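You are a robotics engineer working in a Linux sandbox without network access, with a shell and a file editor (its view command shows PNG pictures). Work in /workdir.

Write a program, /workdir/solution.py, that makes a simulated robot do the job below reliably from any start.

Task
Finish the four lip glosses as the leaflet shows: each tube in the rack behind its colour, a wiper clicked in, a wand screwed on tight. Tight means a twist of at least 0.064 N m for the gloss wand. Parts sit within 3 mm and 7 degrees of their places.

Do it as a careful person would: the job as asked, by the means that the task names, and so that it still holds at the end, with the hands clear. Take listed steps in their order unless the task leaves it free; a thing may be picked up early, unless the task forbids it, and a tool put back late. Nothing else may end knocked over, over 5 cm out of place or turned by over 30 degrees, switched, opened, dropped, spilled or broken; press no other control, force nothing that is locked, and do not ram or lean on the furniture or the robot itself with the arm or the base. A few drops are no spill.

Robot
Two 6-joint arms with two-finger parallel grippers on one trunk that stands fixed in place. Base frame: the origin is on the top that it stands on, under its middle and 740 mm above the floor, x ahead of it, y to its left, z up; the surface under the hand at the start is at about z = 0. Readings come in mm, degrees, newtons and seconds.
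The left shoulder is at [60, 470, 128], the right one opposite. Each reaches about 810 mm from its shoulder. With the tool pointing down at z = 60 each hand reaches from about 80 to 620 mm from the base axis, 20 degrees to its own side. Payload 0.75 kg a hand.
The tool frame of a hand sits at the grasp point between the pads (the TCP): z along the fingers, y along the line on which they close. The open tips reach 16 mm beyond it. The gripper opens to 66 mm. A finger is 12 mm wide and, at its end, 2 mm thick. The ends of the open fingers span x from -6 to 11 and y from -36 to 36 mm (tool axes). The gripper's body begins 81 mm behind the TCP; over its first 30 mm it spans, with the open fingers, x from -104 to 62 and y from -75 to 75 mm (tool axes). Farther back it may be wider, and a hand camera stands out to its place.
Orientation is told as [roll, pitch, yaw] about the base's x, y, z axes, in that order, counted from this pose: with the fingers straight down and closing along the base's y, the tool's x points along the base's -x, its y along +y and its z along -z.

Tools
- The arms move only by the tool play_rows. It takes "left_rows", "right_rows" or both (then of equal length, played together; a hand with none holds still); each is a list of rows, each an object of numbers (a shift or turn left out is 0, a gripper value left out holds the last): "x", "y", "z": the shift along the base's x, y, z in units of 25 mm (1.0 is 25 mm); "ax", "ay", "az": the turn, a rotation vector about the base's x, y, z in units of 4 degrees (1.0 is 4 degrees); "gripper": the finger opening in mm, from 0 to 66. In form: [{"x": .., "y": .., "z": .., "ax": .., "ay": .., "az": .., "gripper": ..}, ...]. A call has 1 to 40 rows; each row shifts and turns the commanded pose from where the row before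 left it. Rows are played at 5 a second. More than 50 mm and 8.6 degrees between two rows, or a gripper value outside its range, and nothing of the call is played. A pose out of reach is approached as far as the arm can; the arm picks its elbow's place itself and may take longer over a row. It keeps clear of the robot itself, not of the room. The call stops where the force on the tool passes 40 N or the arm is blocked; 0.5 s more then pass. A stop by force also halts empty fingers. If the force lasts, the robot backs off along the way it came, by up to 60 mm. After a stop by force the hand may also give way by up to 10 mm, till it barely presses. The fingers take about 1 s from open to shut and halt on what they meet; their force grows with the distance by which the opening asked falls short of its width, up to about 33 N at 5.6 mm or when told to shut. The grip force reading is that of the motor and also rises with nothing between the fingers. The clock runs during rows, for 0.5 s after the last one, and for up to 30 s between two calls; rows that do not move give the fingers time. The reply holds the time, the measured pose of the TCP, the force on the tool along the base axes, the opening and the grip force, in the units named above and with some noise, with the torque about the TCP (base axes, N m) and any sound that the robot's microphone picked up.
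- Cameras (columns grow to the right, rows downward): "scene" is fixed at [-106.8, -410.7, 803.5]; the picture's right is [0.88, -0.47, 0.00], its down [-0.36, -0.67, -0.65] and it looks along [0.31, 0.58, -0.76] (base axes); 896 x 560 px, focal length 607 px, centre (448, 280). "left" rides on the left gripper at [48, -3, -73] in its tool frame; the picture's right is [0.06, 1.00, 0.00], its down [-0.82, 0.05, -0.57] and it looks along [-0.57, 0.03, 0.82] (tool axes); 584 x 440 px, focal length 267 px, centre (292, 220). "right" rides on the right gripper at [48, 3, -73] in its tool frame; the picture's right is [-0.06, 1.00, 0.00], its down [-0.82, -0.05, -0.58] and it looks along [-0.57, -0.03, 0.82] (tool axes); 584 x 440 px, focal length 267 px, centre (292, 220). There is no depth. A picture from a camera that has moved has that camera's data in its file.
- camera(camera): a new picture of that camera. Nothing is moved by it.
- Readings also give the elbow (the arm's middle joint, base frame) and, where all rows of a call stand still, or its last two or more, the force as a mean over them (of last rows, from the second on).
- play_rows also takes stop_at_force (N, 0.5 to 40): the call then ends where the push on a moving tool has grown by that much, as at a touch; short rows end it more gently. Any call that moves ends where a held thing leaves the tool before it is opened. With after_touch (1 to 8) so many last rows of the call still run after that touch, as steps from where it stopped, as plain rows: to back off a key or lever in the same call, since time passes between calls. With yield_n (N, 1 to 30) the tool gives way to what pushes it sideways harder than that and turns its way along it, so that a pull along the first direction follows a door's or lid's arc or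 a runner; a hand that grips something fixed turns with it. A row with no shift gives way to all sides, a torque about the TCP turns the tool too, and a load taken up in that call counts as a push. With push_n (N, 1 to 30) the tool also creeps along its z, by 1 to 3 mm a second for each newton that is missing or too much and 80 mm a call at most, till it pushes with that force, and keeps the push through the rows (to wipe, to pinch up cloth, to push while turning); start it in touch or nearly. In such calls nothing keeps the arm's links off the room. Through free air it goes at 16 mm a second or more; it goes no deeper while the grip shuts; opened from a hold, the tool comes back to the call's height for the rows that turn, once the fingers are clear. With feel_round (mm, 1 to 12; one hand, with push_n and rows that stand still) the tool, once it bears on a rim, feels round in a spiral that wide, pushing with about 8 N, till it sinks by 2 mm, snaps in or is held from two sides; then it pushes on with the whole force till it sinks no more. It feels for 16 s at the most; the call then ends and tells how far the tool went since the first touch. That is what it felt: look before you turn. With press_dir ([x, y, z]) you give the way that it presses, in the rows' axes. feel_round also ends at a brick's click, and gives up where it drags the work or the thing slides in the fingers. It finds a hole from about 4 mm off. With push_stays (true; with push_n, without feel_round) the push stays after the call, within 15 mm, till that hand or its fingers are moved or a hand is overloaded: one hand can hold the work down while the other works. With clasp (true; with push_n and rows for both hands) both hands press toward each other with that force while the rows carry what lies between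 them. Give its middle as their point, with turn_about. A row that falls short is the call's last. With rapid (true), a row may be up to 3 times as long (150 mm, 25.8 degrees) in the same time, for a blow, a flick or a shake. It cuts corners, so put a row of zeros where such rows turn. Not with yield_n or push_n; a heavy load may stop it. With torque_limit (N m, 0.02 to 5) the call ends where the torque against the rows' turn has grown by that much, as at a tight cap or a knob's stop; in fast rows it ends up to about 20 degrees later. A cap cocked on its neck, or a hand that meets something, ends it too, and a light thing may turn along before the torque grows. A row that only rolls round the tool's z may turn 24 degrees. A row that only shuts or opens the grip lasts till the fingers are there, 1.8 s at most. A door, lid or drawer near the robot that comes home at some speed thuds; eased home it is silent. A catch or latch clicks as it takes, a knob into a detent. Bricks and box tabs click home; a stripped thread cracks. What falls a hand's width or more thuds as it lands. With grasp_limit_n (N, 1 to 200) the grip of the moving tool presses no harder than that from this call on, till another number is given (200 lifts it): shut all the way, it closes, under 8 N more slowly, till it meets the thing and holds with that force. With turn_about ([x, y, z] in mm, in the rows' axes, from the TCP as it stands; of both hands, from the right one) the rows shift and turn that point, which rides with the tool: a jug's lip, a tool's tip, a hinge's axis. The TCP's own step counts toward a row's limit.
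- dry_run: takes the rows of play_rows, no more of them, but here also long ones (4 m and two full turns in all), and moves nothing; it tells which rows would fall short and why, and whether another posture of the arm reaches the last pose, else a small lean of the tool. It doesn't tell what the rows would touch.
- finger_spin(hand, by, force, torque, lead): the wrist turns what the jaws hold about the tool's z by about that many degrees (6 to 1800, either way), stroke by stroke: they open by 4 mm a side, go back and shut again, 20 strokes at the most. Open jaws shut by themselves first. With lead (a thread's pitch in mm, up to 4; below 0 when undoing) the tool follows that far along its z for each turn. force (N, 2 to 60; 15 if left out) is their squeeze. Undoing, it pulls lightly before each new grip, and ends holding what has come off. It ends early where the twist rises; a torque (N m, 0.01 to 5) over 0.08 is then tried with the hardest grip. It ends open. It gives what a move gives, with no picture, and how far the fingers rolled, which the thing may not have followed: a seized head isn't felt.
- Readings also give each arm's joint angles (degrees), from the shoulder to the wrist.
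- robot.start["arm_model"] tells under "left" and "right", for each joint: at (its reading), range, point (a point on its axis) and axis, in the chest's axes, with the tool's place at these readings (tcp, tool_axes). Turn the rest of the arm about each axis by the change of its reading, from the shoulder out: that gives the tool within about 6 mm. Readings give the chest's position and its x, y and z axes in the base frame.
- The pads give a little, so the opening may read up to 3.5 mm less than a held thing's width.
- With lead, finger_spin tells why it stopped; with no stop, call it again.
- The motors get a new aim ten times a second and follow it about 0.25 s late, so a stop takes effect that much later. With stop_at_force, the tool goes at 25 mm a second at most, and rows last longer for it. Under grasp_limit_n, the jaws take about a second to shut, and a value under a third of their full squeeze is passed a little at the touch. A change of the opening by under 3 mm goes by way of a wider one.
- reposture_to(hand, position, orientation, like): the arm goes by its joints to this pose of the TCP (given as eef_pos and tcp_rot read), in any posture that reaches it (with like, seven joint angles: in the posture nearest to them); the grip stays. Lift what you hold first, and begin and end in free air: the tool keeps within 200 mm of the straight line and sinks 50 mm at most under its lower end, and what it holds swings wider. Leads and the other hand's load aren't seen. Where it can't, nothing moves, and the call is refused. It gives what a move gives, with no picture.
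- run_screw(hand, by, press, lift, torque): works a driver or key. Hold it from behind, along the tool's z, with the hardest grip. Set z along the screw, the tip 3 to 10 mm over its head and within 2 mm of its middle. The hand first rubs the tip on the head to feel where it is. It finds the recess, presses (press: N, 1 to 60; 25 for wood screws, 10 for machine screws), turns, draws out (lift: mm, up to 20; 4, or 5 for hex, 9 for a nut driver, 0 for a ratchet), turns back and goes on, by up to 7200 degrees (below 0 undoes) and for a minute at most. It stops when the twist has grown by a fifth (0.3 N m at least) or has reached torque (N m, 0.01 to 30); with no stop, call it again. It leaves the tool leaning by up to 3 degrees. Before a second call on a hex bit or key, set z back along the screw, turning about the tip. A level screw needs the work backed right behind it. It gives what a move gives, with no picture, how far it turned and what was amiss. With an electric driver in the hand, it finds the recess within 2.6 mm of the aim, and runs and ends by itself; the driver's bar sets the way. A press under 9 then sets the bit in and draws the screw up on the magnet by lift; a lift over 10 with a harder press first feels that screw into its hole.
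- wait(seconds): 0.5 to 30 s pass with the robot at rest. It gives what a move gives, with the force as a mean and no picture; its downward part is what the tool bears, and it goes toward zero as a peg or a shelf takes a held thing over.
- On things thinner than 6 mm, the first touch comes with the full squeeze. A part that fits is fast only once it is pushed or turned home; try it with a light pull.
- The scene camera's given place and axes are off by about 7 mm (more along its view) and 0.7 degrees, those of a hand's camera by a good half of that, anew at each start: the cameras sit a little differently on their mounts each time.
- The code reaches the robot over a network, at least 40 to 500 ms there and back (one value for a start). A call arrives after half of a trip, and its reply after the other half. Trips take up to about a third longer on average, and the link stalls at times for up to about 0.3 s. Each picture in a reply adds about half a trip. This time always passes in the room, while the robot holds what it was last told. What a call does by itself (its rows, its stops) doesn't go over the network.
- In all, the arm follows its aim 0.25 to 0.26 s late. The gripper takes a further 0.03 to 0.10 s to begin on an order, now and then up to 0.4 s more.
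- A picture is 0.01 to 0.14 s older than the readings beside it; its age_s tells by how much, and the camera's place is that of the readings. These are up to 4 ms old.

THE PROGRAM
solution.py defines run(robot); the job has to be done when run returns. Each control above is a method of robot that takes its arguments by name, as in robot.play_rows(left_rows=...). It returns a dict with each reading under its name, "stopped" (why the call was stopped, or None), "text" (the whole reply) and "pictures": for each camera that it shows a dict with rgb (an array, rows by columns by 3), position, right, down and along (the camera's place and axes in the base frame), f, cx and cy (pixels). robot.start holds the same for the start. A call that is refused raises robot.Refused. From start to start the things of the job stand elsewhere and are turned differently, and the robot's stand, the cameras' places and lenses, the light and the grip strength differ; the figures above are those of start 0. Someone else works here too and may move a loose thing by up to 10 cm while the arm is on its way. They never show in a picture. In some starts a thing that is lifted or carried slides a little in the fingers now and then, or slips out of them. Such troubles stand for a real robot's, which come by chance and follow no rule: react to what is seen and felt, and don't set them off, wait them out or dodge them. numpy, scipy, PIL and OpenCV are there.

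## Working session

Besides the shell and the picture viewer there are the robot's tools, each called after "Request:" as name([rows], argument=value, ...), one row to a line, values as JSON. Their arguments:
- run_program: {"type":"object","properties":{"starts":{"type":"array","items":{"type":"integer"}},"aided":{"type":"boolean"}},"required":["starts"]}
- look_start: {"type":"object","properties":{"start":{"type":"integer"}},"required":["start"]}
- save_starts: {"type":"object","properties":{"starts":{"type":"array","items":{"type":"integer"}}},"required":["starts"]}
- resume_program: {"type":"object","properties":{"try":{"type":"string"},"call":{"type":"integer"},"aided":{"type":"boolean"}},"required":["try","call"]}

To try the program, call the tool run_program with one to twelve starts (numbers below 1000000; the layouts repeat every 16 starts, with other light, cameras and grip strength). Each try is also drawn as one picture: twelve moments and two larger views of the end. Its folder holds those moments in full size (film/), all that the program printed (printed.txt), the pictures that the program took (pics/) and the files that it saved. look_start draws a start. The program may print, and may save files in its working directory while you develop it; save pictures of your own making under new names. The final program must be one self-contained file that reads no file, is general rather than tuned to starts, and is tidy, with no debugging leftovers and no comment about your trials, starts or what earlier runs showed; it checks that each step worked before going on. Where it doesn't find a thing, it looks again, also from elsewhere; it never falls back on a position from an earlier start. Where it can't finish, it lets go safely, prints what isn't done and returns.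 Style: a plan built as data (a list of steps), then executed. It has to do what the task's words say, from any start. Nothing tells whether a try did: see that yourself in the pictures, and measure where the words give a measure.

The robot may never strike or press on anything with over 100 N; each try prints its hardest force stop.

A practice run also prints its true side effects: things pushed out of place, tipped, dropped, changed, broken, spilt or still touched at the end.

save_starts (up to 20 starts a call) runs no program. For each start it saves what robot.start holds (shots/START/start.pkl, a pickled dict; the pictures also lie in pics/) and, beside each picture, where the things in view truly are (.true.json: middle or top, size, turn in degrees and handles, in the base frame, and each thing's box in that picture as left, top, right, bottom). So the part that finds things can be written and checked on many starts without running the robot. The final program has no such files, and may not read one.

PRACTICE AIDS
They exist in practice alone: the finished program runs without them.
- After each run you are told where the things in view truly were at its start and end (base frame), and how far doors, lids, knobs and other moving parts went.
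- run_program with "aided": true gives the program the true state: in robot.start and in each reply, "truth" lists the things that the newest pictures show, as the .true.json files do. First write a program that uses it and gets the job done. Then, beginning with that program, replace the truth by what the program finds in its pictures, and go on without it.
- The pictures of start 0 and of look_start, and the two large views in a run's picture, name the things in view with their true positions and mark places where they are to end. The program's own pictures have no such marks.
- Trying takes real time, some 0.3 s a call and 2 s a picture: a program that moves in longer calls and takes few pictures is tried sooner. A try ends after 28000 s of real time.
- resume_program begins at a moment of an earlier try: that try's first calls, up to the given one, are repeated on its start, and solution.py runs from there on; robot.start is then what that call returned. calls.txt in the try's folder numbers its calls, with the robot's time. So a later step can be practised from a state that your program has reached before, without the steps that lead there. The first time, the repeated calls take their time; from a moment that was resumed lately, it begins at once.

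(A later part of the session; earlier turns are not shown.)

```bash
cd /workdir; cat src/60_room.py src/70_bench.py
```

```text
# ---------------------------------------------------------------- room for the hands

CLEAR = 112.0      # between jobs, a hand and its load stay above this height
TABLE = block((-400, 1200), (-900, 900), (-100, 0))
TRUNK = [rod(28, (0, 600)), rod(55, (0, 50))]
TRUNK += [rod(radius, (0, top), 60, y) for radius, top in ((110, 25), (65, 110)) for y in (-470, 470)]
HAND_BODY = [((-45, 20), (-72, 72), (-78, -50)), ((-100, 58), (-71, 71), (-136, -85)),
             ((30, 68), (-20, 20), (-96, -66))]
SWERVES = [(30, 0, 0), (60, 30, 0), (20, 0, 50), (30, 80, 0), (40, 50, 90), (110, 80, 0), (60, 160, 0),
           (110, -40, 0), (90, 120, 120)]      # upward, toward the shoulder, away from the trunk


def hand_balls(width, load=None):
    """Balls (x, y, z, radius) in the tool's axes that cover the hand and its load."""
    balls = [load.balls()] if load else []
    for back, side in itertools.product((0, 4, 8, 13, 19, 26, 34, 43, 54, 66), (1, -1)):
        corners = finger(width, side, back)[4:]
        points = np.vstack([corners, (corners[0::2] + corners[1::2]) / 2])
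        balls.append(np.c_[points, np.full(6, 0.3 + 0.04 * back)])
    for spans in HAND_BODY:
        points = box(*(np.linspace(low, high, int((high - low) / 26) + 2) for low, high in spans))
        points = points[np.any((points == np.min(spans, 1)) | (points == np.max(spans, 1)), 1)]
        balls.append(np.c_[points, np.full(len(points), 8)])
    return np.vstack(balls)


def clearance(arm, q, balls, solids):
    """How far the hand and the forearm stay from the solids, for each of a stack of postures."""
    place, axes = arm.tool_at(q, arm.errors)
    points = place[..., None, :] + balls[:, :3] @ np.swapaxes(axes, -1, -2)
    elbow, _, wrist, flange = np.moveaxis(arm.chain.forward(q)[2][..., 2:, :], -2, 0)
    limb = np.stack([(wrist + flange) / 2] + [wrist + part * (elbow - wrist) for part in (0, 0.2, 0.4)], -2)
    gaps = np.minimum((solids.distance(points) - balls[:, 3]).min(-1), solids.distance(limb).min(-1) - 45)
    return np.nan_to_num(gaps, nan=-np.inf)


def strain(arm, q):
    """How awkward each posture is: twisted, stretched or near a joint's end. Infinite if it is out of range."""
    margins = np.nan_to_num(np.minimum(q - arm.chain.limits[:, 0], arm.chain.limits[:, 1] - q)).clip(0)
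    cost = np.abs(q[..., 3]) / 70 + np.abs(q[..., 5]) / 300 + 3 * np.exp(-margins / 7).sum(-1)
    return np.where(arm.chain.allows(q), cost + 8 * np.exp((STRETCHED - q[..., 2]) / 16), np.inf)


def raised(pose, balls, height=CLEAR):
    """The tool's pose straight above this one at which all of the balls clear the height."""
    return pose.shifted(UP * max(0, height - (pose.outer(balls[:, :3])[:, 2] - balls[:, 3]).min()))


def rise(arm, least=0.0, step=30.0):
    """Take a hand straight up until it and its load are clear, as far as the arm reaches."""
    goal = raised(arm.pose().shifted(UP * least), hand_balls(arm.width, arm.load))
    path = arm.line(arm.q, goal, step)
    path = path[path[:, 2] > STRETCHED - 2]
    if len(path) and goal.place[2] > arm.pose().place[2] + 8:
        arm.follow(path)


def way_across(arm, end, balls, solids):
    """A path to a posture that keeps the balls off the solids: the plain one, or else one that bends aside."""
    middle = (arm.q + end) / 2
    inward, outward = (unit(way * [1, 1, 0]) for way in (arm.shoulder - arm.pose(middle).place, arm.pose(end).place))
    shifts = [UP * up + inward * back + outward * out for up, back, out in SWERVES]
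    routes = [[arm.joints_for(arm.pose(q).shifted(shift)) for q in postures]
              for postures in ([middle], [arm.q, end]) for shift in shifts]
    rated = []
    for vias in [[]] + [vias for vias in routes if arm.chain.allows(np.array(vias)).all()]:
        path = np.vstack([arm.sweep(a, b) for a, b in zip([arm.q, *vias], [*vias, end])])
        gaps = clearance(arm, path, balls, solids)
        rated.append((path, gaps.min() - min(14, gaps[0] - 2, gaps[-1] - 2)))
        if rated[-1][1] >= 0:
            break
    path, spare = max(rated, key=by_score)
    if spare < -8:
        raise NoWay(f"the {arm.name} hand has no free way to {arm.pose(end).place.round()}")
    return path


def glide(arm, goal, point, step):
    """Work a point of the tool toward its goal in straight steps, each of which makes up for the last."""
    for left in range(int(norm(arm.miss(goal, point)[:3]) / step), -1, -1):
        way = goal.place - arm.pose().place
        arm.go(goal.shifted(-UP * way[2] * left / (left + 1)), step / 2)
    arm.settle(goal, point)


def in_sight(arm, tools, points, width, solids):
    """What share of the points the camera has in plain sight, from each of a stack of tool poses."""
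    mount = arm.mount()
    local = (points - tools.place[:, None]) @ tools.axes
    seen, rays = mount.inner(local), local - mount.place
    shown = np.all(np.abs(seen[..., :2]) < seen[..., 2:] * [1.0, 0.75], -1)
    at_tips = mount.place + rays * (16 - mount.place[2]) / np.maximum(rays[..., 2:], 1)
    shown &= (at_tips[..., 0] > 11) | (np.abs(at_tips[..., 1]) < width / 2 - 2)
    if arm.load:
        shown &= ~Solids(arm.load.blocks()).hide(mount.place, local)
    eyes = tools.place + tools.axes @ mount.place
    return (shown & ~solids.hide(eyes[:, None], points + 0 * eyes[:, None])).mean(-1)


def poses_around(arm, point, height):
    """Tool poses on a level from which the camera looks at a point, from all sides."""
    poses = []
    for facing, lean in itertools.product(range(0, 360, 30), (-20, -5, 10, 25)):
        axes = hand_axes(facing, lean)
        eye, ray = axes @ arm.mount().place, axes @ turn([0, -12, 0]) @ UP
        poses.append(Pose(point + ray * (height + eye[2] - point[2]) / ray[2] - eye, axes))
    return poses


def poses_beside(pose, step):
    """Tool poses that are shifted by some steps from this one, on the level."""
    across, steps = about_z(heading(pose.axes[:, 1])), np.arange(-3, 4) * step
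    return [pose.shifted(across @ shift) for shift in box(steps, steps, (0,))]


def way_out(part, solids):
    """The shifts by which a part is drawn clear of what lies over it, before it is lifted."""
    balls, ways = part.balls(), []
    for draw in (0, 15, 30, 45, 60) if abs(part.pose.axis[2]) < 0.85 else (0,):
        shifts = [0 * UP, 4 * UP, 4 * UP + draw * unit(part.pose.axis * [1, 1, 0])] if draw else [0 * UP]
        path = np.vstack([np.linspace(a, b, 25) for a, b in zip(shifts, shifts[1:] + [shifts[-1] + 75 * UP])])
        gaps = (solids.distance(balls[:, :3] + path[:, None]) - balls[:, 3]).min(-1)
        ways.append((shifts, min(gaps.min() - min(gaps[0], 0), 0) + 0.2 * min(gaps[-18:].min(), 6) - draw / 100))
    return max(ways, key=by_score)[0]


def hold_of(kind, lean, depth):
    """A part's pose in the tool's axes when the fingers take it at this lean to its axis, so far below its top."""
    axes = hand_axes(0, lean)
    return Pose(-depth * UP - axes @ kind.pad, axes).inverse()


def girth(kind, hold):
    """How thick a part is between the pads: a wand that lies awkwardly is taken by its stem."""
    return STEM if kind is WAND and hold.inner(kind.pad)[2] < -42 else kind.width


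def spans(width, load):
    """Whether fingers that are shut to this width can have the load between them."""
    return girth(load.kind, load.pose) - 6 < width < load.kind.width + 2.5


def best_spin(arm, part, hold, shifts, opening, solids):
    """Of the ways to turn a grasp round a part's axis, the cost and the spin of the best.

    The open hand must be free where it holds the part, along the shifts, and from there straight up.
    """
    tools = {spin: part.pose.spun(spin) @ hold.inverse() for spin in part.kind.spins}
    tools = {spin: tool for spin, tool in tools.items() if tool.axis[2] < -0.2}
    if not tools:
        return np.inf, None
    balls, carried = hand_balls(opening), hand_balls(opening, Thing(part.kind, hold))
    shifts = shifts + [shifts[-1] + UP * height for height in (8, 20, 40)]
    ways = [[*map(tool.shifted, shifts), raised(tool.shifted(shifts[-1]), carried)] for tool in tools.values()]
    q = arm.joints_for(stack(sum(ways, []))).reshape(len(ways), -1, 6)
    costs = strain(arm, q)
    costs = (costs[:, 0] + costs.max(1)) / 2 + np.where(np.ptp(q, axis=1).max(1) < 70, 0, np.inf)
    for i in np.flatnonzero(np.isfinite(costs)):
        gap = clearance(arm, q[i], balls, solids).min()
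        costs[i] += 18 / (gap + 1.5) if gap > 0 else 12 + 8 * gap ** 2 - 8 * gap if gap > -2.5 else np.inf
        costs[i] += bool(arm.load) * abs(q[i, 0, 5] - arm.q[5]) / 300      # no swinging round for a small gain
    return costs.min(), list(tools)[costs.argmin()] if np.isfinite(costs.min()) else None
# ---------------------------------------------------------------- the bench

PARK = (240, 440, 280)
SURVEY = [(260, 370, -90), (340, 320, -90), (360, 170, 45), (300, 170, 90), (250, 60, 0), (280, 120, -90),
          (260, 270, 0), (180, 270, -90)]      # the left hand's x, y and facing; the right one mirrors them


class Bench:
    """What stands where, as the hands' cameras have seen it, and how the hands get about."""

    def __init__(self, robot):
        self.arms = [Arm(robot, "left"), Arm(robot, "right")]
        self.calibration = Calibration(self.arms)
        self.parked = set()
        self.known = False      # whether what follows can be trusted
        self.order = None       # the colours of the rack's dots
        self.fixtures = {}      # by kind: rack, trays, leaflet
        self.loose = []         # parts that are still to be used
        self.mounted = {}       # by kind and colour: parts in the rack
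        self.bare = None        # free spots of the mat
        self.fumbles = collections.Counter()      # by arm and hold: how often that grasp has failed
        self.presses = collections.Counter()      # by colour: how often its wiper was pressed home
        self.turned = collections.Counter()       # by colour: how far its wand has been screwed

    def parts(self):
        return [*self.loose, *self.mounted.values()]

    def blocks(self, *without):
        things = [*self.fixtures.values(), *self.parts()]
        return [each for thing in things if thing not in without for each in thing.blocks()]

    def solids(self, *without):
        return Solids([TABLE, *TRUNK, *self.blocks(*without)])

    def slots(self, kind):
        tray, slots = SLOTS[kind]
        return [self.fixtures[tray].pose @ Pose(slot) for slot in slots]

    def seat(self, kind, colour):
        """A part as it will stand in the rack: a tube in its pocket, a wiper or a wand on that tube."""
        pocket = POCKETS[self.order.index(colour)]
        return Thing(kind, self.fixtures[RACK].pose @ Pose(at_height(pocket, kind.top)), colour)

    def column(self, colour):
        return [part for part in self.mounted.values() if part.colour == colour]

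    def dots(self):
        return self.fixtures[RACK].pose.outer(DOTS)

    def rack_moved(self, before):
        return norm(self.dots() - before.outer(DOTS)).max() > 12

    def set_rack(self, pose):
        rack = self.fixtures.setdefault(RACK, Thing(RACK, pose))
        for part in self.mounted.values():
            part.pose = pose @ rack.pose.inverse() @ part.pose
        rack.pose = pose

    # ------------------------------------------------------------ getting about

    def travel(self, arm, goal, width=None):
        """Take a hand to the goal, with the other one parked."""
        for other in self.arms:
            if other is not arm:
                self.park(other)
        self.parked.discard(arm)
        self.move(arm, goal, None if arm.load else width)

    def park(self, arm):
        if arm not in self.parked:
            self.move(arm, Pose(np.multiply(PARK, [1, arm.side, 1]), hand_axes(0)), OPEN)
            self.parked.add(arm)

    def move(self, arm, goal, width):
        """Go straight to a goal that is near and free to reach; else up, across and down."""
        balls, solids = hand_balls(max(arm.width, width or 0), arm.load), self.solids()
        path = arm.line(arm.q, goal, 20)
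        short = len(path) < 12 and arm.chain.allows(path).all() and np.abs(path - arm.q).max() < 70
        if not short or clearance(arm, path, balls, solids).min() < 8:
            rise(arm)
            heights = np.linspace(raised(goal, balls).place[2] - goal.place[2], 0, 9)
            above = arm.joints_for(stack([goal.shifted(UP * height) for height in heights]))
            above = above[above[:, 2] > STRETCHED - 2]
            if not len(above):
                raise NoWay(f"the {arm.name} arm does not reach {goal.place.round()}")
            path = way_across(arm, above[0], balls, solids)
            if heights[0] > 1:
                path = np.vstack([path, above[0], above[0], arm.line(above[0], goal, 20)])
        arm.follow(path, width)

    def vantage(self, arm, poses, points, width, bias, without=(), earlier=()):
        """Of these tool poses, the free one that shows the points best and is least like the earlier views."""
        tools = stack(poses)
        q = arm.joints_for(tools)
        costs = strain(arm, q) / 2 + bias + 8 * (1 - in_sight(arm, tools, points, width, self.solids(*without)))
        rays = unit(tools.place + tools.axes @ arm.mount().place - points.mean(0))
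        for view in earlier:
            apart = norm(rays - unit(view.camera.place - points.mean(0)))
            costs += np.nan_to_num(4 * np.exp(-apart / 0.35) + 2 * np.exp(-np.abs(q[:, 5] - view.q[5]) / 50))
        balls, solids = hand_balls(width, arm.load), self.solids()
        order = np.argsort(costs)[:np.isfinite(costs).sum()]
        return next((poses[i] for i in order if clearance(arm, q[i], balls, solids) > 8), None)

    def look_round(self, arm, points, count, height=CLEAR + 22):
        """Pictures of some points from different sides."""
        views, poses = [], poses_around(arm, points.mean(0), height)
        if LEAFLET not in self.fixtures:
            poses = [pose for pose in poses if pose.place[0] < 400]
        while poses and len(views) < count:
            detour = np.nan_to_num(np.abs(arm.joints_for(stack(poses)) - arm.q).max(1)) / 200
            best = self.vantage(arm, poses, points, OPEN, detour, earlier=views)
            if not best:
                break
            poses.remove(best)
            with contextlib.suppress(NoWay):
                self.travel(arm, best, OPEN)
                views.append(arm.look())
        return views

    def look_from_near(self, arm, pose, points, step, without=()):
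        """A picture of some points, from the tool's pose or from as little beside it as shows them."""
        poses, width = poses_beside(pose, step), arm.width if arm.load else OPEN
        best = self.vantage(arm, poses, points, width, norm(stack(poses).place - pose.place) / 60, without)
        if not best:
            raise Trouble(f"the {arm.name} camera has no free view of {points.mean(0).round()}")
        self.travel(arm, best, width)
        return arm.look()

    # ------------------------------------------------------------ finding everything

    def survey(self, shift):
        """Look over the whole bench with both hands, and find all that the job still needs."""
        self.calibration.touched()
        views = []
        for arm in self.arms:
            for x, y, facing in SURVEY:
                pose = Pose([x + shift, arm.side * (y + shift), 270], hand_axes(arm.side * facing, -25))
                self.travel(arm, pose, OPEN)
                views.append(arm.look())
            if not len(self.calibration.rows[arm]):
                self.calibration.see_fingers(views[-len(SURVEY):])
        self.survey_rack(views)
        self.survey_trays(views)
        self.fixtures[LEAFLET] = Thing(LEAFLET, find_leaflet(views))
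        self.bare = find_bare_spots(views)
        doubted = [part for part in self.parts() if part.stray]
        self.loose, self.mounted = [], {key: part for key, part in self.mounted.items() if not part.stray}
        for kind in SLOTS:
            self.survey_slots(views, kind, doubted)
        for kind in (TUBE, WAND, WIPER):
            self.survey_strays(views, kind, doubted)
        self.name_colours(views)
        self.known = True

    def survey_rack(self, views):
        """Find the rack and calibrate by its dots. The first time, add pictures from close by for that."""
        for view in views:
            view.aim()
        if not self.order:
            orders = [found[1] for found in map(find_rack, views) if found]
            if not orders:
                raise Trouble("no picture shows the rack with its four colours")
            self.order = max(orders, key=orders.count)
        if not sum(map(self.sight_rack, views)):
            raise Trouble("no picture shows the rack")
        for arm in self.arms[::-1] if LEAFLET not in self.fixtures else []:
            for view in self.look_round(arm, self.dots(), 4, height=190):
                self.sight_rack(view)
                views.append(view)

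    def sight_rack(self, view):
        view.aim()
        pose, _, points, pixels = find_rack(view, self.order) or [None] * 4
        seen = bool(pose) and (len(points) == 4 or fit([view], RACK.shape, pose, [3, 3, 8, 1, 1, 1.5])[1] > 0.5)
        if seen:
            self.set_rack(self.calibration.see(view, RACK, pose, points, pixels))
        return seen

    def survey_trays(self, views):
        """Find the trays, tell which is which and how each is turned, and calibrate by their rims."""
        def likeness(tray, pose):
            if tray in self.fixtures:
                return -norm(self.fixtures[tray].pose.change_to(pose))
            return sum(match_slot(views, kind, pose @ Pose(slot), None)[1] ** 2
                       for kind, (holder, slots) in SLOTS.items() if holder is tray for slot in slots)

        def best_turn(tray, pose):
            turns = [pose.spun(angle) for angle in range(0, 360, 90)]
            return max(((Thing(tray, each), likeness(tray, each)) for each in turns), key=by_score)

        for view in views:
            view.aim()
        pairs = [(best_turn(TUBE_TRAY, first), best_turn(WAND_TRAY, second))
                 for first, second in itertools.permutations(find_trays(views))]
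        trays = [tray for tray, _ in max(pairs, key=lambda pair: sum(map(by_score, pair)))]
        for tray in trays:
            self.calibration.see_outline(views, tray, Solids(self.fixtures[RACK].blocks() + trays[1].blocks()[1:]))
        self.set_rack(self.calibration.pose_of(RACK))
        for tray in trays:
            self.fixtures[tray.kind] = Thing(tray.kind, self.calibration.pose_of(tray.kind))
        for view in views:
            view.aim()

    def lacks(self, part, others=()):
        """Whether the job still needs such a part, and none is known at its place."""
        known = self.parts()
        if sum(each.kind is part.kind for each in known) == len(COLOURS):
            return False
        return all(norm(part.heart() - each.heart()) > 0.8 * part.kind.width for each in [*known, *others])

    def survey_slots(self, views, kind, doubted):
        found = [match_slot(views, kind, slot, self.solids()) for slot in self.slots(kind)]
        for part, score in sorted(found, key=by_score, reverse=True):
            if score > kind.sure - 0.1 and self.lacks(part, doubted):
                self.loose.append(part)

    def survey_strays(self, views, kind, doubted):
        """Find the parts that are not plainly in their slots: where they were last, off the rack, then on it."""
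        for part in doubted:
            if part.kind is kind and self.lacks(part):
                views += self.examine(kind, part.heart())
        tried, trays = [], [self.fixtures[TUBE_TRAY], self.fixtures[WAND_TRAY]]
        for bearers in (trays, trays + [self.fixtures[RACK]]):
            if sum(part.kind is kind for part in self.parts()) < len(COLOURS):
                points = blobs(views, kind, self.blocks(*bearers) + trays[1].blocks()[1:])
                found = [match_stray(views, kind, point, self.solids()) for point in points]
                for part, score in sorted(found, key=by_score, reverse=True):
                    if score > 0.6 * kind.sure and self.lacks(part, tried):
                        tried.append(part)
                        views += self.examine(kind, part.heart())

    def examine(self, kind, point):
        """Look from close by for a part that seems to be at this point, and enter it if so. Gives the pictures."""
        arm, solids = min(self.arms, key=lambda each: norm(point - each.shoulder)), self.solids()
        views = self.look_round(arm, point + ring(kind.width / 2, 0)[::8], 3)
        berths = self.slots(kind) + [self.seat(kind, colour).pose for colour in COLOURS]
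        found = [match_slot(views, kind, berth, solids)
                 for berth in berths if norm(Thing(kind, berth).heart() - point) < 20]
        part, score = max([match_stray(views, kind, point, solids)] + [(each, 1.1 * s) for each, s in found],
                          key=by_score)
        rival = match_stray(views, WAND, part.heart(), solids)[1] if kind is TUBE else 0
        if score > max(kind.sure, rival) and self.lacks(part):
            part.stray = True
            self.loose.append(part)
        return views

    def name_colours(self, views):
        tubes = [part for part in self.loose if part.kind is TUBE]
        hues = [tube_hue(best_views(views, tube.heart()), tube) for tube in tubes]
        wanted = [colour for colour in COLOURS if (TUBE, colour) not in self.mounted]
        best = min(itertools.permutations(wanted, len(tubes)),
                   key=lambda colours: sum(wrap(hue - TUBE_HUES[colour]) ** 2 for hue, colour in zip(hues, colours)))
        for tube, colour in zip(tubes, best):
            tube.colour = colour
```

```bash
cd /workdir; cat src/80_carry.py src/85_finish.py src/90_plan.py
```

```text
# ---------------------------------------------------------------- carrying a part to its seat

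Grasp = collections.namedtuple("Grasp", "cost arm part hold spin shifts opening")
EASY = 18.0        # the cost up to which a carry is made without looking for a better way
DETOUR = 12.0      # the cost of setting a part down and taking it anew
RETRIES = [(0, 0), (0, 0), (-1, 0), (1, 0), (-0.5, 0.9), (-0.5, -0.9), (0.5, 0.9), (0.5, -0.9), (-2, 0), (2, 0),
           (-1.5, 1), (-1.5, -1), (0, 1.8), (0, -1.8)]      # in a part's capture


def spin_at(arm, part, hold, solids):
    """The cost and the spin with which a held part is best lowered into this pose."""
    return best_spin(arm, part, hold, [0 * UP, part.kind.entry[-1] * UP], part.kind.width + 10, solids)


def seat_holds(bench, seat):
    """The holds in which a part can be brought to the seat, each with its cost and its arm."""
    solids = bench.solids(*bench.column(seat.colour))
    holds = {lean: hold_of(seat.kind, lean, seat.kind.depths[0]) for lean in (0, 10, 20, 30, 40, 50, 55)}
    return [(lean / 10 + spin_at(arm, seat, hold, solids)[0], arm, hold)
            for lean, hold in holds.items() for arm in bench.arms]


def any_holds(bench, kind):
    """The holds in which a part can at least be lifted, each with its cost and its arm."""
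    leans = [0] + [side * lean for lean in (25, 50, 65, 80, 90, 105, 120, 135) for side in (1, -1)]
    return [(2 * i, arm, hold_of(kind, lean, depth))
            for i, depth in enumerate(kind.depths) for lean in leans for arm in bench.arms]


def manner(arm, hold):
    return arm, *hold.place.round(1)


def best_grasp(bench, parts, holds):
    """The easiest way to take one of the parts in one of the holds."""
    best = Grasp(np.inf, *[None] * 6)
    for part in parts:
        solids = bench.solids(part)
        shifts = way_out(part, solids)
        for (onward, arm, hold), (extra, play) in itertools.product(sorted(holds, key=by_cost), ((0, 11), (2.5, 6))):
            least, opening = onward + extra + 4 * bench.fumbles[manner(arm, hold)], girth(part.kind, hold) + play
            if least < best.cost:
                cost, spin = best_spin(arm, part, hold, shifts, opening, solids)
                best = min(best, Grasp(least + cost, arm, part, hold, spin, shifts, opening), key=by_cost)
    return best


def refit(bench, view, part, slack):
    """Bring a part's place up to date from one picture. Its height and its tilt are known better than that."""
    level = np.abs(part.pose.axes[2]) < 0.7
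    spread = [*np.where(level, slack, 0.6), *np.where(level | (not part.stray), 0, 3)]
    found, score = match([view], part.kind, near_guesses(part.pose, slack), spread, bench.solids(part))
    if part.kind is WIPER:
        score *= tint_agrees([view], found)      # a bare neck has much the same outline
    if score < part.kind.sure - 0.1 or norm(found.pose.place - part.pose.place) > 3 * slack:
        part.stray = True
        raise Trouble(f"the {part.kind.name} is not where it was seen")
    part.pose = found.pose


def take(bench, grasp):
    """Find the part again, close the fingers on it and lift it clear."""
    _, arm, part, hold, spin, shifts, opening = grasp
    kind, balls = part.kind, hand_balls(opening)

    def tool(shift):
        return (part.pose.spun(spin) @ hold.inverse()).shifted(shift)

    above = raised(tool(shifts[-1]), hand_balls(OPEN))
    refit(bench, bench.look_from_near(arm, above, part.landmarks(), 15, [part]), part, 4)
    lowest = raised(tool(shifts[-1]), balls, part.balls()[:, 2:].sum(1).max() + 10)
    nears = [lowest.shifted(UP * height) for height in (0, 8, 16, 28, 44)]
    near = nears[np.minimum(clearance(arm, arm.joints_for(stack(nears)), balls, bench.solids()), 7).argmax()]
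    bench.travel(arm, near, opening)
    refit(bench, arm.look(), part, 2)
    arm.settle(tool(shifts[-1] + UP * (near.place - tool(shifts[-1]).place)[2]), kind.pad, 1.5, 3, 2.5)
    bench.fumbles[manner(arm, hold)] += 1
    part.stray = True
    for shift in shifts[::-1]:
        glide(arm, tool(shift), kind.pad, 16)
    width, load = arm.grip(0, kind.squeeze), Thing(kind, hold, part.colour)
    if not spans(width, load):
        arm.grip(opening)
        raise Trouble(f"the fingers shut to {width:.1f} mm, not on the {kind.name}")
    bench.fumbles[manner(arm, hold)] -= 1
    origin, arm.load = arm.pose(), load
    bench.loose.remove(part)
    for shift in shifts[1:]:
        arm.go(origin.shifted(shift), 8)
    rise(arm, step=12)


def check_load(view):
    """Measure how the part lies in the fingers: it may have slid or swung."""
    load, kind = view.arm.load, view.arm.load.kind
    spread = [2, 0.7, 2, 1, 4, 1.5 * (kind is TUBE)]
    found, score = match([view], kind, [view.tool @ load.pose], spread, None)
    if score < kind.sure + 0.25:
        swings = [Pose(kind.pad, turn([0, angle, 0])) @ Pose(kind.pad).inverse() for angle in (-12, 0, 12)]
        slides = [Pose(UP * kind.length * slide) for slide in (0.06, -0.06, -0.13, -0.2)]
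        guesses = [view.tool @ swing @ load.pose @ slide for swing in swings for slide in slides]
        other, better = match([view], kind, guesses, spread, None)
        if better > score + 0.1:
            found, score = other, better
    if score < 0.2 or not spans(view.width, load):
        raise Trouble(f"the {kind.name} is not in the fingers")
    load.pose = view.tool.inverse() @ found.pose


def see_rack(bench, view):
    """The rack's pose as one picture has it, or None. The bench follows suit."""
    rack, load, found = bench.fixtures[RACK], view.arm.load, find_rack(view, bench.order)
    screens = Solids(bench.blocks(rack) + (placed(load.blocks(), view.tool) if load else []))
    guesses = [rack.pose] + ([found[0]] if found and norm(found[0].place - rack.pose.place) > 6 else [])
    for guess in guesses:
        pose, score = fit([view], RACK.shape, guess, [3, 3, 1.5, 0.3, 0.3, 1.5], (8, 5, 3, 2), screens)
        dots = pose.outer(DOTS)
        shown = view.shows(view.pixels(dots)) & ~screens.hide(view.camera.place, dots)
        right = np.array([dot_colour(view, dot) for dot in dots]) == bench.order
        if score > 0.55 and (right & shown).sum() > shown.sum() / 2:
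            bench.set_rack(Pose(at_height(pose.place, 0), about_z(heading(pose.axes[:, 0]))))
            return pose
    return None


def seat_for_load(bench, arm, colour):
    """The pose that the held part is to have in the rack."""
    seat = bench.seat(arm.load.kind, colour)
    spin = spin_at(arm, seat, arm.load.pose, bench.solids(*bench.column(colour)))[1]
    if spin is None:
        raise Trouble(f"the {colour} pocket is out of this grasp's reach")
    return seat.pose.spun(spin)


def find_seat(bench, arm, colour):
    """With the part held high, look for the rack, which may have been moved: ahead first, then to all sides."""
    misses = 0
    for _ in range(8):
        before, tool = bench.fixtures[RACK].pose, seat_for_load(bench, arm, colour) @ arm.load.pose.inverse()
        above = raised(tool, hand_balls(arm.width, arm.load), CLEAR + 30 * bool(misses))
        points = np.vstack(bench.dots() + DOT[::8, None]) + 70 * (misses > 1) * about_z(90 * misses)[0]
        view = bench.look_from_near(arm, above, points, 45)
        check_load(view)
        misses = 0 if see_rack(bench, view) else misses + 1
        if not misses and not bench.rack_moved(before):
            return
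    raise Trouble("the rack is not where it was seen")


def see_seat(bench, arm, colour):
    """Look at the part and at the opening that takes it in one picture. Gives the part's pose there, or None."""
    seat, below, before = seat_for_load(bench, arm, colour), bench.column(colour)[-1:], bench.fixtures[RACK].pose
    nearest = bench.dots()[norm(bench.dots() - seat.place).argsort()[:3]]
    points = below[0].pose.outer(ring(11, 0)[::4]) if below else np.vstack(nearest + DOT[::8, None])
    hover = seat.shifted(UP * (arm.load.kind.entry[-1] + (23 if below else 43))) @ arm.load.pose.inverse()
    view = bench.look_from_near(arm, hover, points, 22, below)
    check_load(view)
    rack = see_rack(bench, view)
    if bench.rack_moved(before) or not (rack or below):
        return None
    if rack:
        seat = rack @ before.inverse() @ seat
    for part in below:
        guesses = near_guesses(part.pose.shifted(UP * (rack.place[2] if rack else 0)), 2.5)
        screens = Solids(bench.blocks(part) + placed(arm.load.blocks(), view.tool))
        found, score = match([view], part.kind, guesses, [2, 2, 0.5, 1, 1, 0], screens, (5, 3, 2))
        if score < part.kind.sure - 0.15:
            return None
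        seat = Pose(at_height(found.pose.place, seat.place[2]), seat.axes)
    return seat


def aim_at_seat(bench, arm, colour):
    for _ in range(3):
        seat = see_seat(bench, arm, colour)
        if seat:
            return seat
        find_seat(bench, arm, colour)
    raise Trouble(f"the {colour} seat does not show from close by")


def let_in(bench, arm, seat):
    """Lower the load into its seat, step by step, until something holds it up. Tells whether it went in."""
    kind, snaps = arm.load.kind, arm.snaps
    mouth = seat.shifted(UP * (kind.entry[-1] - 1)) @ arm.load.pose.inverse()
    bench.travel(arm, mouth.shifted(UP * 13))
    glide(arm, mouth.shifted(UP * 3), arm.load.tip(), 5)
    for start, depth in zip((0, *kind.entry), kind.entry):
        goals = [mouth.shifted(-UP * each) for each in np.linspace(start, depth, 4)[1:]]
        arm.follow(arm.joints_for(stack(goals)), touching=True)
        reached = mouth.place[2] - arm.pose().place[2]
        if reached < depth - min(4, kind.entry[-1] / 3) or arm.snaps > snaps:
            break
    below_fingers = kind.length + arm.load.pose.inner(finger(arm.width, 1, 0))[:, 2].min()
    return reached > min(below_fingers, kind.entry[-1]) / 2 or arm.snaps > snaps


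def put(bench, arm, aim):
    """Let the load into the pose that `aim` finds for it. Where it jams, look again and try a little aside."""
    kind = arm.load.kind
    for attempt, (ahead, aside) in enumerate(RETRIES):
        if attempt:
            arm.go(arm.pose().shifted(UP * 25), 8)
        if let_in(bench, arm, aim() @ Pose([ahead * kind.capture - kind.beyond, aside * kind.capture, 0])):
            return
    raise Trouble(f"the {kind.name} does not go into its place")


def release(arm):
    """Open the fingers and leave upward. Gives the part as it was let go."""
    part, arm.load = Thing(arm.load.kind, arm.pose() @ arm.load.pose, arm.load.colour), None
    arm.grip(part.kind.width + 10)
    rise(arm, 30, 14)
    return part


def rests(bench, kind, near):
    """Poses in which a part can be left near a point: on bare spots of the mat, or a wand in its stand."""
    spots = bench.bare[Solids(TRUNK + bench.blocks()).distance(bench.bare) > 55]
    spots = spots[norm(spots - near).argsort()[:16:2]]
    poses = [Pose(at_height(spot + axes[:, 2] * kind.length / 2, kind.lying[1]), axes)
             for spot in spots for axes in lying_axes(kind)]
    if kind is not WAND:
        return poses + [Pose(at_height(spot, kind.length)) for spot in spots]
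    return poses + [slot for slot in bench.slots(kind)
                    if all(norm(part.pose.place - slot.place) > 30 for part in bench.loose)]


def set_down(bench, arm, holds):
    """Bring the load to rest where it is easiest to take it again in one of the holds."""
    kind, solids, best = arm.load.kind, bench.solids(), (np.inf, None)
    for pose in rests(bench, kind, (arm.pose().place + bench.fixtures[RACK].pose.place) / 2):
        cost, spin = spin_at(arm, Thing(kind, pose), arm.load.pose, solids)
        if cost < best[0]:
            again = best_grasp(bench, [Thing(kind, pose)], holds).cost
            best = min(best, (cost + min(again, 50), pose.spun(spin)), key=by_cost)
    if best[1] is None:
        raise Trouble(f"there is no place to set the {kind.name} down")

    def aim():
        bench.travel(arm, raised(best[1] @ arm.load.pose.inverse(), hand_balls(arm.width, arm.load)))
        check_load(arm.look())
        return best[1]

    put(bench, arm, aim)


def let_go(bench, arm, holds):
    """Set the load down if it is still in the fingers. Either way, note where to look for it."""
    kind = arm.load.kind
    try:
        if spans(arm.grip(0, kind.squeeze), arm.load):
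            set_down(bench, arm, holds)
    finally:
        lost = not spans(arm.width, arm.load)
        part = release(arm)
        part.pose, part.stray = part.pose.shifted(UP * lost * (10 - part.heart()[2])), True
        bench.loose.append(part)


def choose_grasp(bench, seat, holds):
    """The best way to take a part for the seat. Strays go first, while the rack has room.

    A part that lies too awkwardly is first moved to a better place.
    """
    def at_hand(strays_only):
        parts = [part for part in bench.loose if part.kind is seat.kind and part.colour in (None, seat.colour)]
        if not parts:
            raise Trouble(f"no {seat.kind.name} for the {seat.colour} gloss is in the pictures")
        return [part for part in parts if part.stray or not strays_only]

    for strays_only, bearable in ((True, EASY), (False, np.inf)):
        grasp = best_grasp(bench, at_hand(strays_only), holds)
        if grasp.cost > EASY:
            aside = best_grasp(bench, at_hand(strays_only), any_holds(bench, seat.kind))
            if aside.cost < min(bearable, grasp.cost - DETOUR - min(holds, key=by_cost)[0]):
                with_part(bench, aside, holds, None)
                bench.examine(seat.kind, bench.loose.pop().heart())
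                grasp = best_grasp(bench, at_hand(strays_only), holds)
        if grasp.cost <= EASY:
            break
    if grasp.part is None:
        raise Trouble(f"no hand can bring a {seat.kind.name} to the {seat.colour} pocket")
    return grasp


def with_part(bench, grasp, holds, colour):
    """Take a part and seat it in this colour's column. Without a colour, or after trouble, set it down."""
    arm = grasp.arm
    try:
        take(bench, grasp)
        if colour:
            find_seat(bench, arm, colour)
            put(bench, arm, lambda: aim_at_seat(bench, arm, colour))
            bench.mounted[grasp.part.kind, colour] = bench.seat(grasp.part.kind, colour)
            release(arm)
    finally:
        if arm.load:
            let_go(bench, arm, holds)


def mount(bench, kind, colour):
    """Bring a part of this kind to its seat in the column of this colour, and see that it stands there."""
    seat = bench.seat(kind, colour)
    for part in bench.loose:
        if part.kind is kind and norm(part.pose.place - seat.pose.place) < 6.5 and part.pose.axis[2] > 0.95:
            bench.loose.remove(part)
            bench.mounted[kind, colour] = seat
            return
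    holds = seat_holds(bench, seat)
    grasp = choose_grasp(bench, seat, holds)
    arm, snaps = grasp.arm, grasp.arm.snaps
    with_part(bench, grasp, holds, colour)
    part = bench.mounted[kind, colour]
    part.fast = kind is WIPER and arm.snaps > snaps
    view = bench.look_from_near(arm, arm.pose(), part.pose.outer(ring(9, 0)[::4]), 22, bench.column(colour))
    refit(bench, view, part, 2.5)
    part.pose = bench.seat(kind, colour).pose
# ---------------------------------------------------------------- clicking and screwing

PITCH, THREAD = 2.75, 720.0      # the wand's thread: mm a turn, and degrees in all
CAP_OPENING = 32.0


def look_over(bench, arm, part, above):
    """From about this tool pose, make sure that the rack stands where it did, and find the part on it."""
    before, points = bench.fixtures[RACK].pose, np.vstack([part.pose.outer(ring(9, 0)[::2]), bench.dots()])
    view = bench.look_from_near(arm, above, points, 15, bench.column(part.colour))
    seen = see_rack(bench, view) or any([see_rack(bench, each) for each in bench.look_round(arm, bench.dots(), 2)])
    if not seen or bench.rack_moved(before):
        raise Trouble("the rack is not where it was seen")
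    refit(bench, view, part, 2.5)


def click(bench, kind, colour):
    """Press the wiper into the tube's neck with the fingertips, until it snaps."""
    wiper, solids = bench.mounted[kind, colour], bench.solids(*bench.column(colour))
    hold = Pose([3.5, 0, 16], FINGERS_DOWN)
    plans = [(*best_spin(arm, wiper, hold, [0 * UP], 6, solids), arm) for arm in bench.arms]
    _, spin, arm = min(plans, key=lambda plan: plan[0] + 2 * (plan[2] in bench.parked))
    if spin is None:
        raise Trouble(f"no hand reaches the {colour} wiper from above")
    look_over(bench, arm, wiper, raised(wiper.pose.spun(spin) @ hold.inverse(), hand_balls(OPEN)))
    goal, snaps = wiper.pose.spun(spin) @ hold.inverse(), arm.snaps
    bench.travel(arm, goal.shifted(UP * 14), 6)
    glide(arm, goal.shifted(UP * 4), hold.place, 6)
    for depth in range(4, 35, 6):
        goals = [goal.shifted(-UP * each) for each in (depth - 3, depth, depth)]
        if arm.play(arm.joints_for(stack(goals)), touching=True) or arm.snaps > snaps:
            break
    rise(arm, 30, 10)
    bench.presses[colour] += 1
    wiper.fast = arm.snaps > snaps or bench.presses[colour] > 2      # found in its seat after each full press
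    if not wiper.fast:
        wiper.stray = True
        raise Trouble(f"the {colour} wiper did not snap in")


def over_cap(arm, top, roll):
    """The posture with the pads round a cap whose top is there, and the wrist rolled clockwise by so much."""
    return np.r_[arm.joints_for(Pose(top - UP * 6, FINGERS_DOWN))[:5], arm.chain.sense * roll]


def free_rolls(bench, arm, wand):
    """The longest run of wrist rolls over the cap that keeps the hand clear: its cost, the arm, and its ends."""
    rolls = np.arange(-140, 141, 10)
    q = np.array([over_cap(arm, wand.pose.place - UP * 5, roll) for roll in rolls])
    free = clearance(arm, q, hand_balls(CAP_OPENING), bench.solids(*bench.column(wand.colour))) > 6
    runs = np.split(rolls, np.flatnonzero(np.diff(free)) + 1)[int(not free[0])::2]
    first, last = max(runs, key=len, default=rolls[:1])[[0, -1]]
    return strain(arm, q).min() + (600 / (last - first) if last - first >= 40 else np.inf), arm, first, last


def tighten(bench, kind, colour):
    """Screw the wand down stroke by stroke, and draw it tight against the end of its thread."""
    wand, turned = bench.mounted[kind, colour], bench.turned
    cost, arm, first, last = min((free_rolls(bench, arm, wand) for arm in bench.arms), key=by_cost)
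    if np.isinf(cost):
        raise Trouble(f"no hand has room to turn the {colour} wand")
    look_over(bench, arm, wand, raised(arm.pose(over_cap(arm, wand.pose.place, first)), hand_balls(OPEN), CLEAR + 10))
    top, budget = at_height(wand.pose.place, kind.top), turned[colour] + 1.5 * THREAD

    def roll():
        return arm.chain.sense * arm.q[5]

    def posture(at, further=0.0):
        return over_cap(arm, top - UP * PITCH * np.clip(turned[colour] + further, 0, THREAD) / 360, at)

    def twist(by, step, limit):
        """Turn the cap, and tell whether the twist grew by the limit."""
        start = roll()
        path = np.linspace(arm.q, posture(start + by, by), int(abs(by) / step) + 2)[1:]
        stopped = arm.play(path, torque_limit=limit)
        turned[colour] += roll() - start
        return bool(stopped)

    def stroke():
        """Turn on as far as the wrist has room. Tells whether the cap stood firm against twice the twist asked."""
        while last - roll() > 12:
            if twist(min(100, last - roll()), 8 if turned[colour] < THREAD - 140 else 5, 0.06) and last - roll() > 12:
                before = turned[colour]
                if twist(min(24, last - roll()), 1.5, 0.13) and turned[colour] - before < 10:
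                    return True
        return False

    bench.travel(arm, arm.pose(posture(first)).shifted(UP * 34), CAP_OPENING)
    arm.settle(arm.pose(posture(first)).shifted(UP * 32), (0, 0, 11), 1.5, 3, 2.5)
    glide(arm, arm.pose(posture(first)), (0, 0, 11), 16)
    try:
        while turned[colour] < budget:
            if abs(arm.grip(0) - kind.width) > 3:
                raise Trouble(f"the fingers do not hold the {colour} cap")
            if stroke():
                wand.fast = turned[colour] > THREAD - 60
                if turned[colour] < THREAD / 2:
                    twist(first - roll(), 5, 0.3)      # a cap that went on askew is undone
                break
            arm.grip(CAP_OPENING)
            arm.follow(arm.sweep(arm.q, posture(first)))
            arm.settle(arm.pose(posture(first)), (0, 0, 11), 1, 1.5, 3, 3)
    finally:
        arm.grip(CAP_OPENING)
        rise(arm, 30, 14)
    if not wand.fast:
        raise Trouble(f"the {colour} wand is not tight after {turned[colour]:.0f} degrees")
# ---------------------------------------------------------------- the plan

Step = collections.namedtuple("Step", "text action kind colour")
SHIFTS = (0, 0, 20, -20, 10, -10)      # for each try of a step: how far from their usual places the cameras survey


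def build_plan():
    """The leaflet's steps: all tubes, then all wipers, then all wands."""
    plan = [Step("stand the tube in the rack", mount, TUBE, colour) for colour in COLOURS]
    for colour in COLOURS:
        plan.append(Step("set a wiper in the neck", mount, WIPER, colour))
        plan.append(Step("click the wiper in", click, WIPER, colour))
    plan += [Step("set a wand in the tube", mount, WAND, colour) for colour in COLOURS]
    plan += [Step("screw the wand tight", tighten, WAND, colour) for colour in COLOURS]
    return plan


def is_done(bench, step):
    part = bench.mounted.get((step.kind, step.colour))
    return bool(part) and not part.stray and (step.action is mount or part.fast)


def next_step(bench, plan, tries):
    """The first step that is not done, leaving out each gloss whose next step has had all its tries."""
    waiting = [step for step in plan if not is_done(bench, step)]
    stuck = {step.colour for step in waiting if tries[step] == len(SHIFTS)}
    return next((step for step in waiting if step.colour not in stuck), None)


def run(robot):
    bench, plan, tries = Bench(robot), build_plan(), collections.Counter()
    troubles = (Trouble, robot.Refused, ValueError)
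    while step := next_step(bench, plan, tries):
        tries[step] += 1
        try:
            if not bench.known:
                bench.survey(SHIFTS[tries[step] - 1])
            step.action(bench, step.kind, step.colour)
        except troubles as trouble:
            print(f"{step.colour}, {step.text}: {trouble}")
            bench.known = False
    for arm in bench.arms:
        try:
            bench.park(arm)
        except troubles as trouble:
            print(f"parking the {arm.name} arm: {trouble}")
    undone = [step for step in plan if not is_done(bench, step)]
    for step in undone:
        print(f"Not done: {step.colour}, {step.text}")
    if not undone:
        print("All four glosses are finished.")
```

```bash
cd /workdir/dev; export OMP_NUM_THREADS=1; cat tr.py; cat trace.py; cat rec.py; cat sv.py; echo; cat ../runs/020_start71/printed.txt | head -30; python tr.py 020_start71 160 200 | cut -c1-230
```

```text
import sys,re
r,a,b=sys.argv[1],int(sys.argv[2]),int(sys.argv[3]); skip=sys.argv[4].split(',') if len(sys.argv)>4 else []
L=open(f'/workdir/runs/{r}/trace.txt').read().split('\n'); n=0; out=[]
for i,l in enumerate(L):
    m=re.match(r' *(\d+) +(\d+) (.*)',l)
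    if m: n=int(m[1]); t=m[3]
    else: t=l.strip()
    if not a<=n<=b or not t.strip(): continue
    if any(s in t for s in skip): continue
    if 'match ->' in t and i+1<len(L) and t.split('<')[0].strip() in L[i+1]: continue
    t=re.sub(r'\[ +','[',t); t=re.sub(r'(?<=\S) +',' ',t); t=t.replace(' ]',']').replace('ax[0. 0. 1.] ','').replace(' -> ',' ').replace(' tilt0','').replace('-0. ','0 ').replace('0. ','0 ').replace('  ',' ')
    print(n,t)
# ---- development tracer
_R=None; _depth=[0]; _tf=None; _B=[None]
def _say(*a):
    _tf.write('%4d %6.0f %s%s\n'%(len(_R.log),_R.time,'  '*_depth[0],' '.join(str(x) for x in a))); _tf.flush()
def _near(kind,c):
    T=[t for t in (_R.truth or []) if kind.name in t['name'] and ('tray' in kind.name)==('tray' in t['name'])]
    if not T: return ''
    t=min(T,key=lambda t:norm(np.array(t['centre'])-c)); return 'err%s tilt%s'%((c-np.array(t['centre'])).round(1),t.get('tilt'))
def _fmt(x):
    if isinstance(x,Thing):
        c=x.pose.outer([0,0,-getattr(x.kind,'length',-27)/2])
        return '<%s %s %s ax%s %s>'%(x.kind.name,x.colour or '',x.pose.place.round(1),x.pose.axis.round(2),_near(x.kind,c))
    if isinstance(x,Pose): return 'P%s%s'%(x.place.round(1),x.axis.round(2))
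    if isinstance(x,Kind): return x.name
    if isinstance(x,Arm): return x.name
    if isinstance(x,View): return 'view%d'%x.i
    if isinstance(x,Bench) or isinstance(x,Solids) or callable(x): return ''
    if isinstance(x,Grasp):
        if x.part is None: return 'none'
        return 'cost %.1f %s %s lean %.0f spin %s n%d open %.0f'%(x.cost,_fmt(x.arm),_fmt(x.part),np.degrees(np.arctan2(-x.hold.axis[0],-x.hold.axis[2])),x.spin,len(x.shifts),x.opening)
    if isinstance(x,(list,tuple)): return '['+' '.join(_fmt(y) for y in x[:5])+']'
    if isinstance(x,np.ndarray): return str(x.round(1)) if x.size<8 else 'arr'
    if isinstance(x,(float,np.floating)): return '%.2f'%x
    return str(x)
def _wrap(owner,name,before=True,after=None):
    f=owner[name] if isinstance(owner,dict) else getattr(owner,name)
    def g(*a,**k):
        if before: _say(name,*[_fmt(x) for x in a if not (isinstance(x,list) and len(x)>5)])
        _depth[0]+=1
        try: r=f(*a,**k)
        except Exception as e:
            _depth[0]-=1; _say(name,'RAISED',repr(e)); raise
        _depth[0]-=1
        if after: 
            t=after(r,*a,**k)
            if t is not None: _say(name,'->',t)
        return r
    g.__name__=name
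    if isinstance(owner,dict): owner[name]=g
    else: setattr(owner,name,g)
def _install():
    G=globals()
    def look(v,arm):
        v.i=len(_R.log)-1; _R.note('view',arm.name,'',arm.errors)
    _wrap(Arm,'look',False,look)
    def mt(r,views,kind,*a,**k):
        if len(views)==1: _R.note('match',views[0].i,kind.name,r[0].pose.place,r[0].pose.axes,r[1],views[0].errors); return '%s %s %.2f'%(_fmt(views[0]),_fmt(r[0]),r[1])
    _wrap(G,'match',False,mt)
    def sv(r,B,*a,**k):
        _B[0]=B; _R.note('bench',[(t.kind.name,t.colour,t.stray,t.pose.place,t.pose.axes) for t in [*B.fixtures.values(),*B.loose,*B.mounted.values()]],[a.errors for a in B.arms])
        return ''.join('\n'+' '*16+_fmt(t)+' stray'*t.stray for t in [*B.fixtures.values(),*B.loose])+''.join('\n'+' '*16+str(a.errors.round(2)) for a in B.arms)
    _wrap(Bench,'survey',True,sv)
    _wrap(Bench,'examine',True,lambda r,B,*a:'%d views, last loose %s'%(len(r),_fmt(B.loose[-1]) if B.loose else ''))
    _wrap(Arm,'settle',False,lambda r,arm,goal,point,*a,**k:arm.miss(goal,point).round(1))
    _wrap(Arm,'grip',False,lambda r,arm,*a,**k:'%s: %.1f'%(a,r))
    def call(r,arm,rows,**k):
        d=_R.log[-1][2]
        if r or d.get('heard'): return '%s STOP %s f%s heard %s'%(arm.name,str(r)[:70],d[arm.name+'_contact_force'],d.get('heard'))
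    _wrap(Arm,'call',False,call)
    res=lambda r,*a,**k:_fmt(r)
    for n in ('choose_grasp','match_stray','see_rack','see_seat','free_rolls','release'): _wrap(G,n,False,res)
    for n in ('mount','click','tighten','find_seat','set_down','let_go','take'): _wrap(G,n,True)
    _wrap(G,'check_load',False,lambda r,view:_fmt(view.arm.load.pose))
    _wrap(G,'let_in',False,lambda r,B,arm,seat:'%s off %s'%(r,((arm.pose()@arm.load.pose).place-seat.place).round(1)))
_src_run=run
def run(robot):
    global _R,_tf
    _R=Rec(robot); _tf=open('trace.txt','w'); _install()
    if '_fault' in globals(): _fault()
    try: _src_run(_R)
    except Exception: _tb.print_exc(); _say(_tb.format_exc())
    finally: _R.save()
import pickle as _pk, time as _tm, traceback as _tb
np.set_printoptions(precision=2,suppress=True,linewidth=190)
class Rec:
    def __init__(s,robot):
        s._r=robot; s.start=robot.start; s.Refused=robot.Refused; s.log=[]; s.notes=[]; s.truth=robot.start.get('truth'); s.t0=_tm.time(); s.time=0
        s.start=dict(robot.start); s.start.pop('truth',None)
    def __getattr__(s,name):
        def f(**k):
            r=getattr(s._r,name)(**k); d=dict(r)
            if 'time_s' in d: s.time=d['time_s']
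            if d.get('truth'): s.truth=d['truth']
            if d.get('pictures'):
                d['pictures']={c:{**p,'rgb':cv2.imencode('.png',np.ascontiguousarray(p['rgb']),[cv2.IMWRITE_PNG_COMPRESSION,1])[1]} for c,p in d['pictures'].items()}
            s.log.append((name,k,d)); r=dict(r); r.pop('truth',None); return r
        return f
    def note(s,*a): s.notes.append((len(s.log),)+a)
    def save(s):
        _pk.dump(dict(start=s._r.start,log=s.log,notes=s.notes),open('rec.pkl','wb')); print('real %.0f cpu %.0f robot %.0f calls %d'%(_tm.time()-s.t0,_tm.process_time(),s.time,len(s.log)))
"""python sv.py out cols scale run:view[:zoom] ...   draws views with the matched shapes"""
from rp import *
KINDS={k.name:k for k in (TUBE,WIPER,WAND,RACK,TUBE_TRAY,WAND_TRAY,LEAFLET)}
_c={}
def get(r):
    if r not in _c:
        D=load(r); F=Fake(D); A={h:Arm(F,h) for h in('left','right')}; V={}
        E={n[0]-1:n[4] for n in D['notes'] if n[1]=='view'}
        for i,(name,k,d) in enumerate(D['log']):
            if name=='camera':
                F.next=decode(d); a=A[k['camera']]; a.errors=E.get(i,a.errors); v=a.look(); v.arm=copy.copy(a); v.truth=d.get('truth',[]); v.i=i; V[i]=v
                v.matches=[(KINDS[n[3]],Pose(n[4],n[5]),n[6]) for n in D['notes'] if n[1]=='match' and n[2]==i]
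            elif 'left_eef_pos' in d:
                for a in A.values(): a.read(d)
        _c[r]=V,D
    return _c[r]
def bench_at(r,i):
    V,D=get(r); n=[n for n in D['notes'] if n[1]=='bench' and n[0]<=i+1][-1]
    T=[]
    for name,col,stray,p,ax in n[2]:
        t=Thing(KINDS[name],Pose(p,ax),col); t.stray=stray; T.append(t)
    return T
def draw(v,extra=(),k=1):
    im=cv2.resize(u8(v),None,fx=k,fy=k,interpolation=cv2.INTER_CUBIC)
    for kind,pose,sc in list(v.matches)+list(extra):
        for u in outl(v,kind.shape,pose): 
            if np.abs(u).max()<3000: cv2.circle(im,tuple((u*k+(k-1)/2).round().astype(int).tolist()),0,(0,255,255),-1)
    return im
if __name__=='__main__':
    cols,k=int(sys.argv[1]),float(sys.argv[2]); ims=[]
    for a in sys.argv[3:]:
        p=a.split(':'); V,D=get(p[0])
        for i in p[1].split(','):
            v=V[int(i)]
            if len(p)>2:
                kind,pose,sc=v.matches[int(p[2])]; im=zoom(v,pose.outer([0,0,-kind.length/3]),int(k),55,[(outl(v,kk.shape,pp),(0,255,255)) for kk,pp,_ in v.matches[-2:]])
            else: im=draw(v,k=k)
            im=np.ascontiguousarray(im); cv2.putText(im,p[0][4:]+':'+i,(4,14),0,.45,(255,255,0),1); ims.append(im)
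    while len(ims)%cols: ims.append(0*ims[0])
    cv2.imwrite('/tmp/s.png',np.vstack([np.hstack(ims[i:i+cols]) for i in range(0,len(ims),cols)])[...,::-1])

pink, set a wiper in the neck: the left arm was stopped: stopped in row 3 (left hand): the force on the tool passed its limit at 40 N (the readings are from after the stop); the commanded pose is now the measured one
All four glosses are finished.
real 2266 cpu 136 robot 1559 calls 705
161   settle [-0.2 0.2 1. -0.3 0.1 0.1]
162   grip (0, 200): 20.7
163  find_seat left purple
165    match view164 <tube [140.8 21.4 166.9] ax[-0.01 -0.17 0.99] err[-0.8 0.3 -4.2] tilt1> 0.52
165   check_load P[-6.5 -0.2 -9.7][-0.37 -0.01 -0.93]
165   see_rack P[267.3 8.3 -0.9][0 0 1.]
167    match view166 <tube [295.7 -25.5 134.2] ax[0 0.03 1.] err[-1.2 0.5 -2.3] tilt2> 0.50
167   check_load P[-6.4 -0.3 -9.9][-0.37 -0.01 -0.93]
167   see_rack P[267.3 8.8 -0.7][0 0 1.]
167  see_seat P[272.8 -69.5 63.2][0 0 1.]
170   settle [-0.5 0.3 -0.1 0 0.1 -0.1]
174  let_in True off [-0.2 -1.4 1.3]
175   grip (32,): 31.6
176  release <tube purple [272.6 -70.3 64.5] ax[0 0.01 1.] err[-2.4 -0.5 -0.]>
178  match view177 <tube [273.3 -68.3 63.6] err[-1.7 1.7 -0.9]> 0.63
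178 mount wiper pink
178   take cost 10.6 left <wiper [236. 415.6 9.9] ax[-0.12 0.96 0.27] err[0.7 -0.1 -3.7] tilt77> lean -80 spin 180 n1 open 26
180    match view179 <wiper [236. 416.4 10.1] ax[-0.08 0.96 0.27] err[0.4 0.6 -3.5] tilt77> 0.70
182    match view181 <wiper [236.8 416.3 9.8] ax[-0.06 0.96 0.27] err[1.2 0.5 -3.8] tilt77> 0.55
183    settle [-0.5 -0.6 -0.9 -0.1 0.8 -0.2]
189     call left STOP stopped in row 3 (left hand): the force on the tool passed its limit a f[-0.5, 0.3, 3.4] heard None
189    settle RAISED Trouble('the left arm was stopped: stopped in row 3 (left hand): the force on the tool passed its limit at 40 N (the readings are from after the stop); the commanded pose is now the measured one')
189   take RAISED Trouble('the left arm was stopped: stopped in row 3 (left hand): the force on the tool passed its limit at 40 N (the readings are from after the stop); the commanded pose is now the measured one')
189  choose_grasp RAISED Trouble('the left arm was stopped: stopped in row 3 (left hand): the force on the tool passed its limit at 40 N (the readings are from after the stop); the commanded pose is now the measured one')
189 mount RAISED Trouble('the left arm was stopped: stopped in row 3 (left hand): the force on the tool passed its limit at 40 N (the readings are from after the stop); the commanded pose is now the measured one')
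189 survey 0
```

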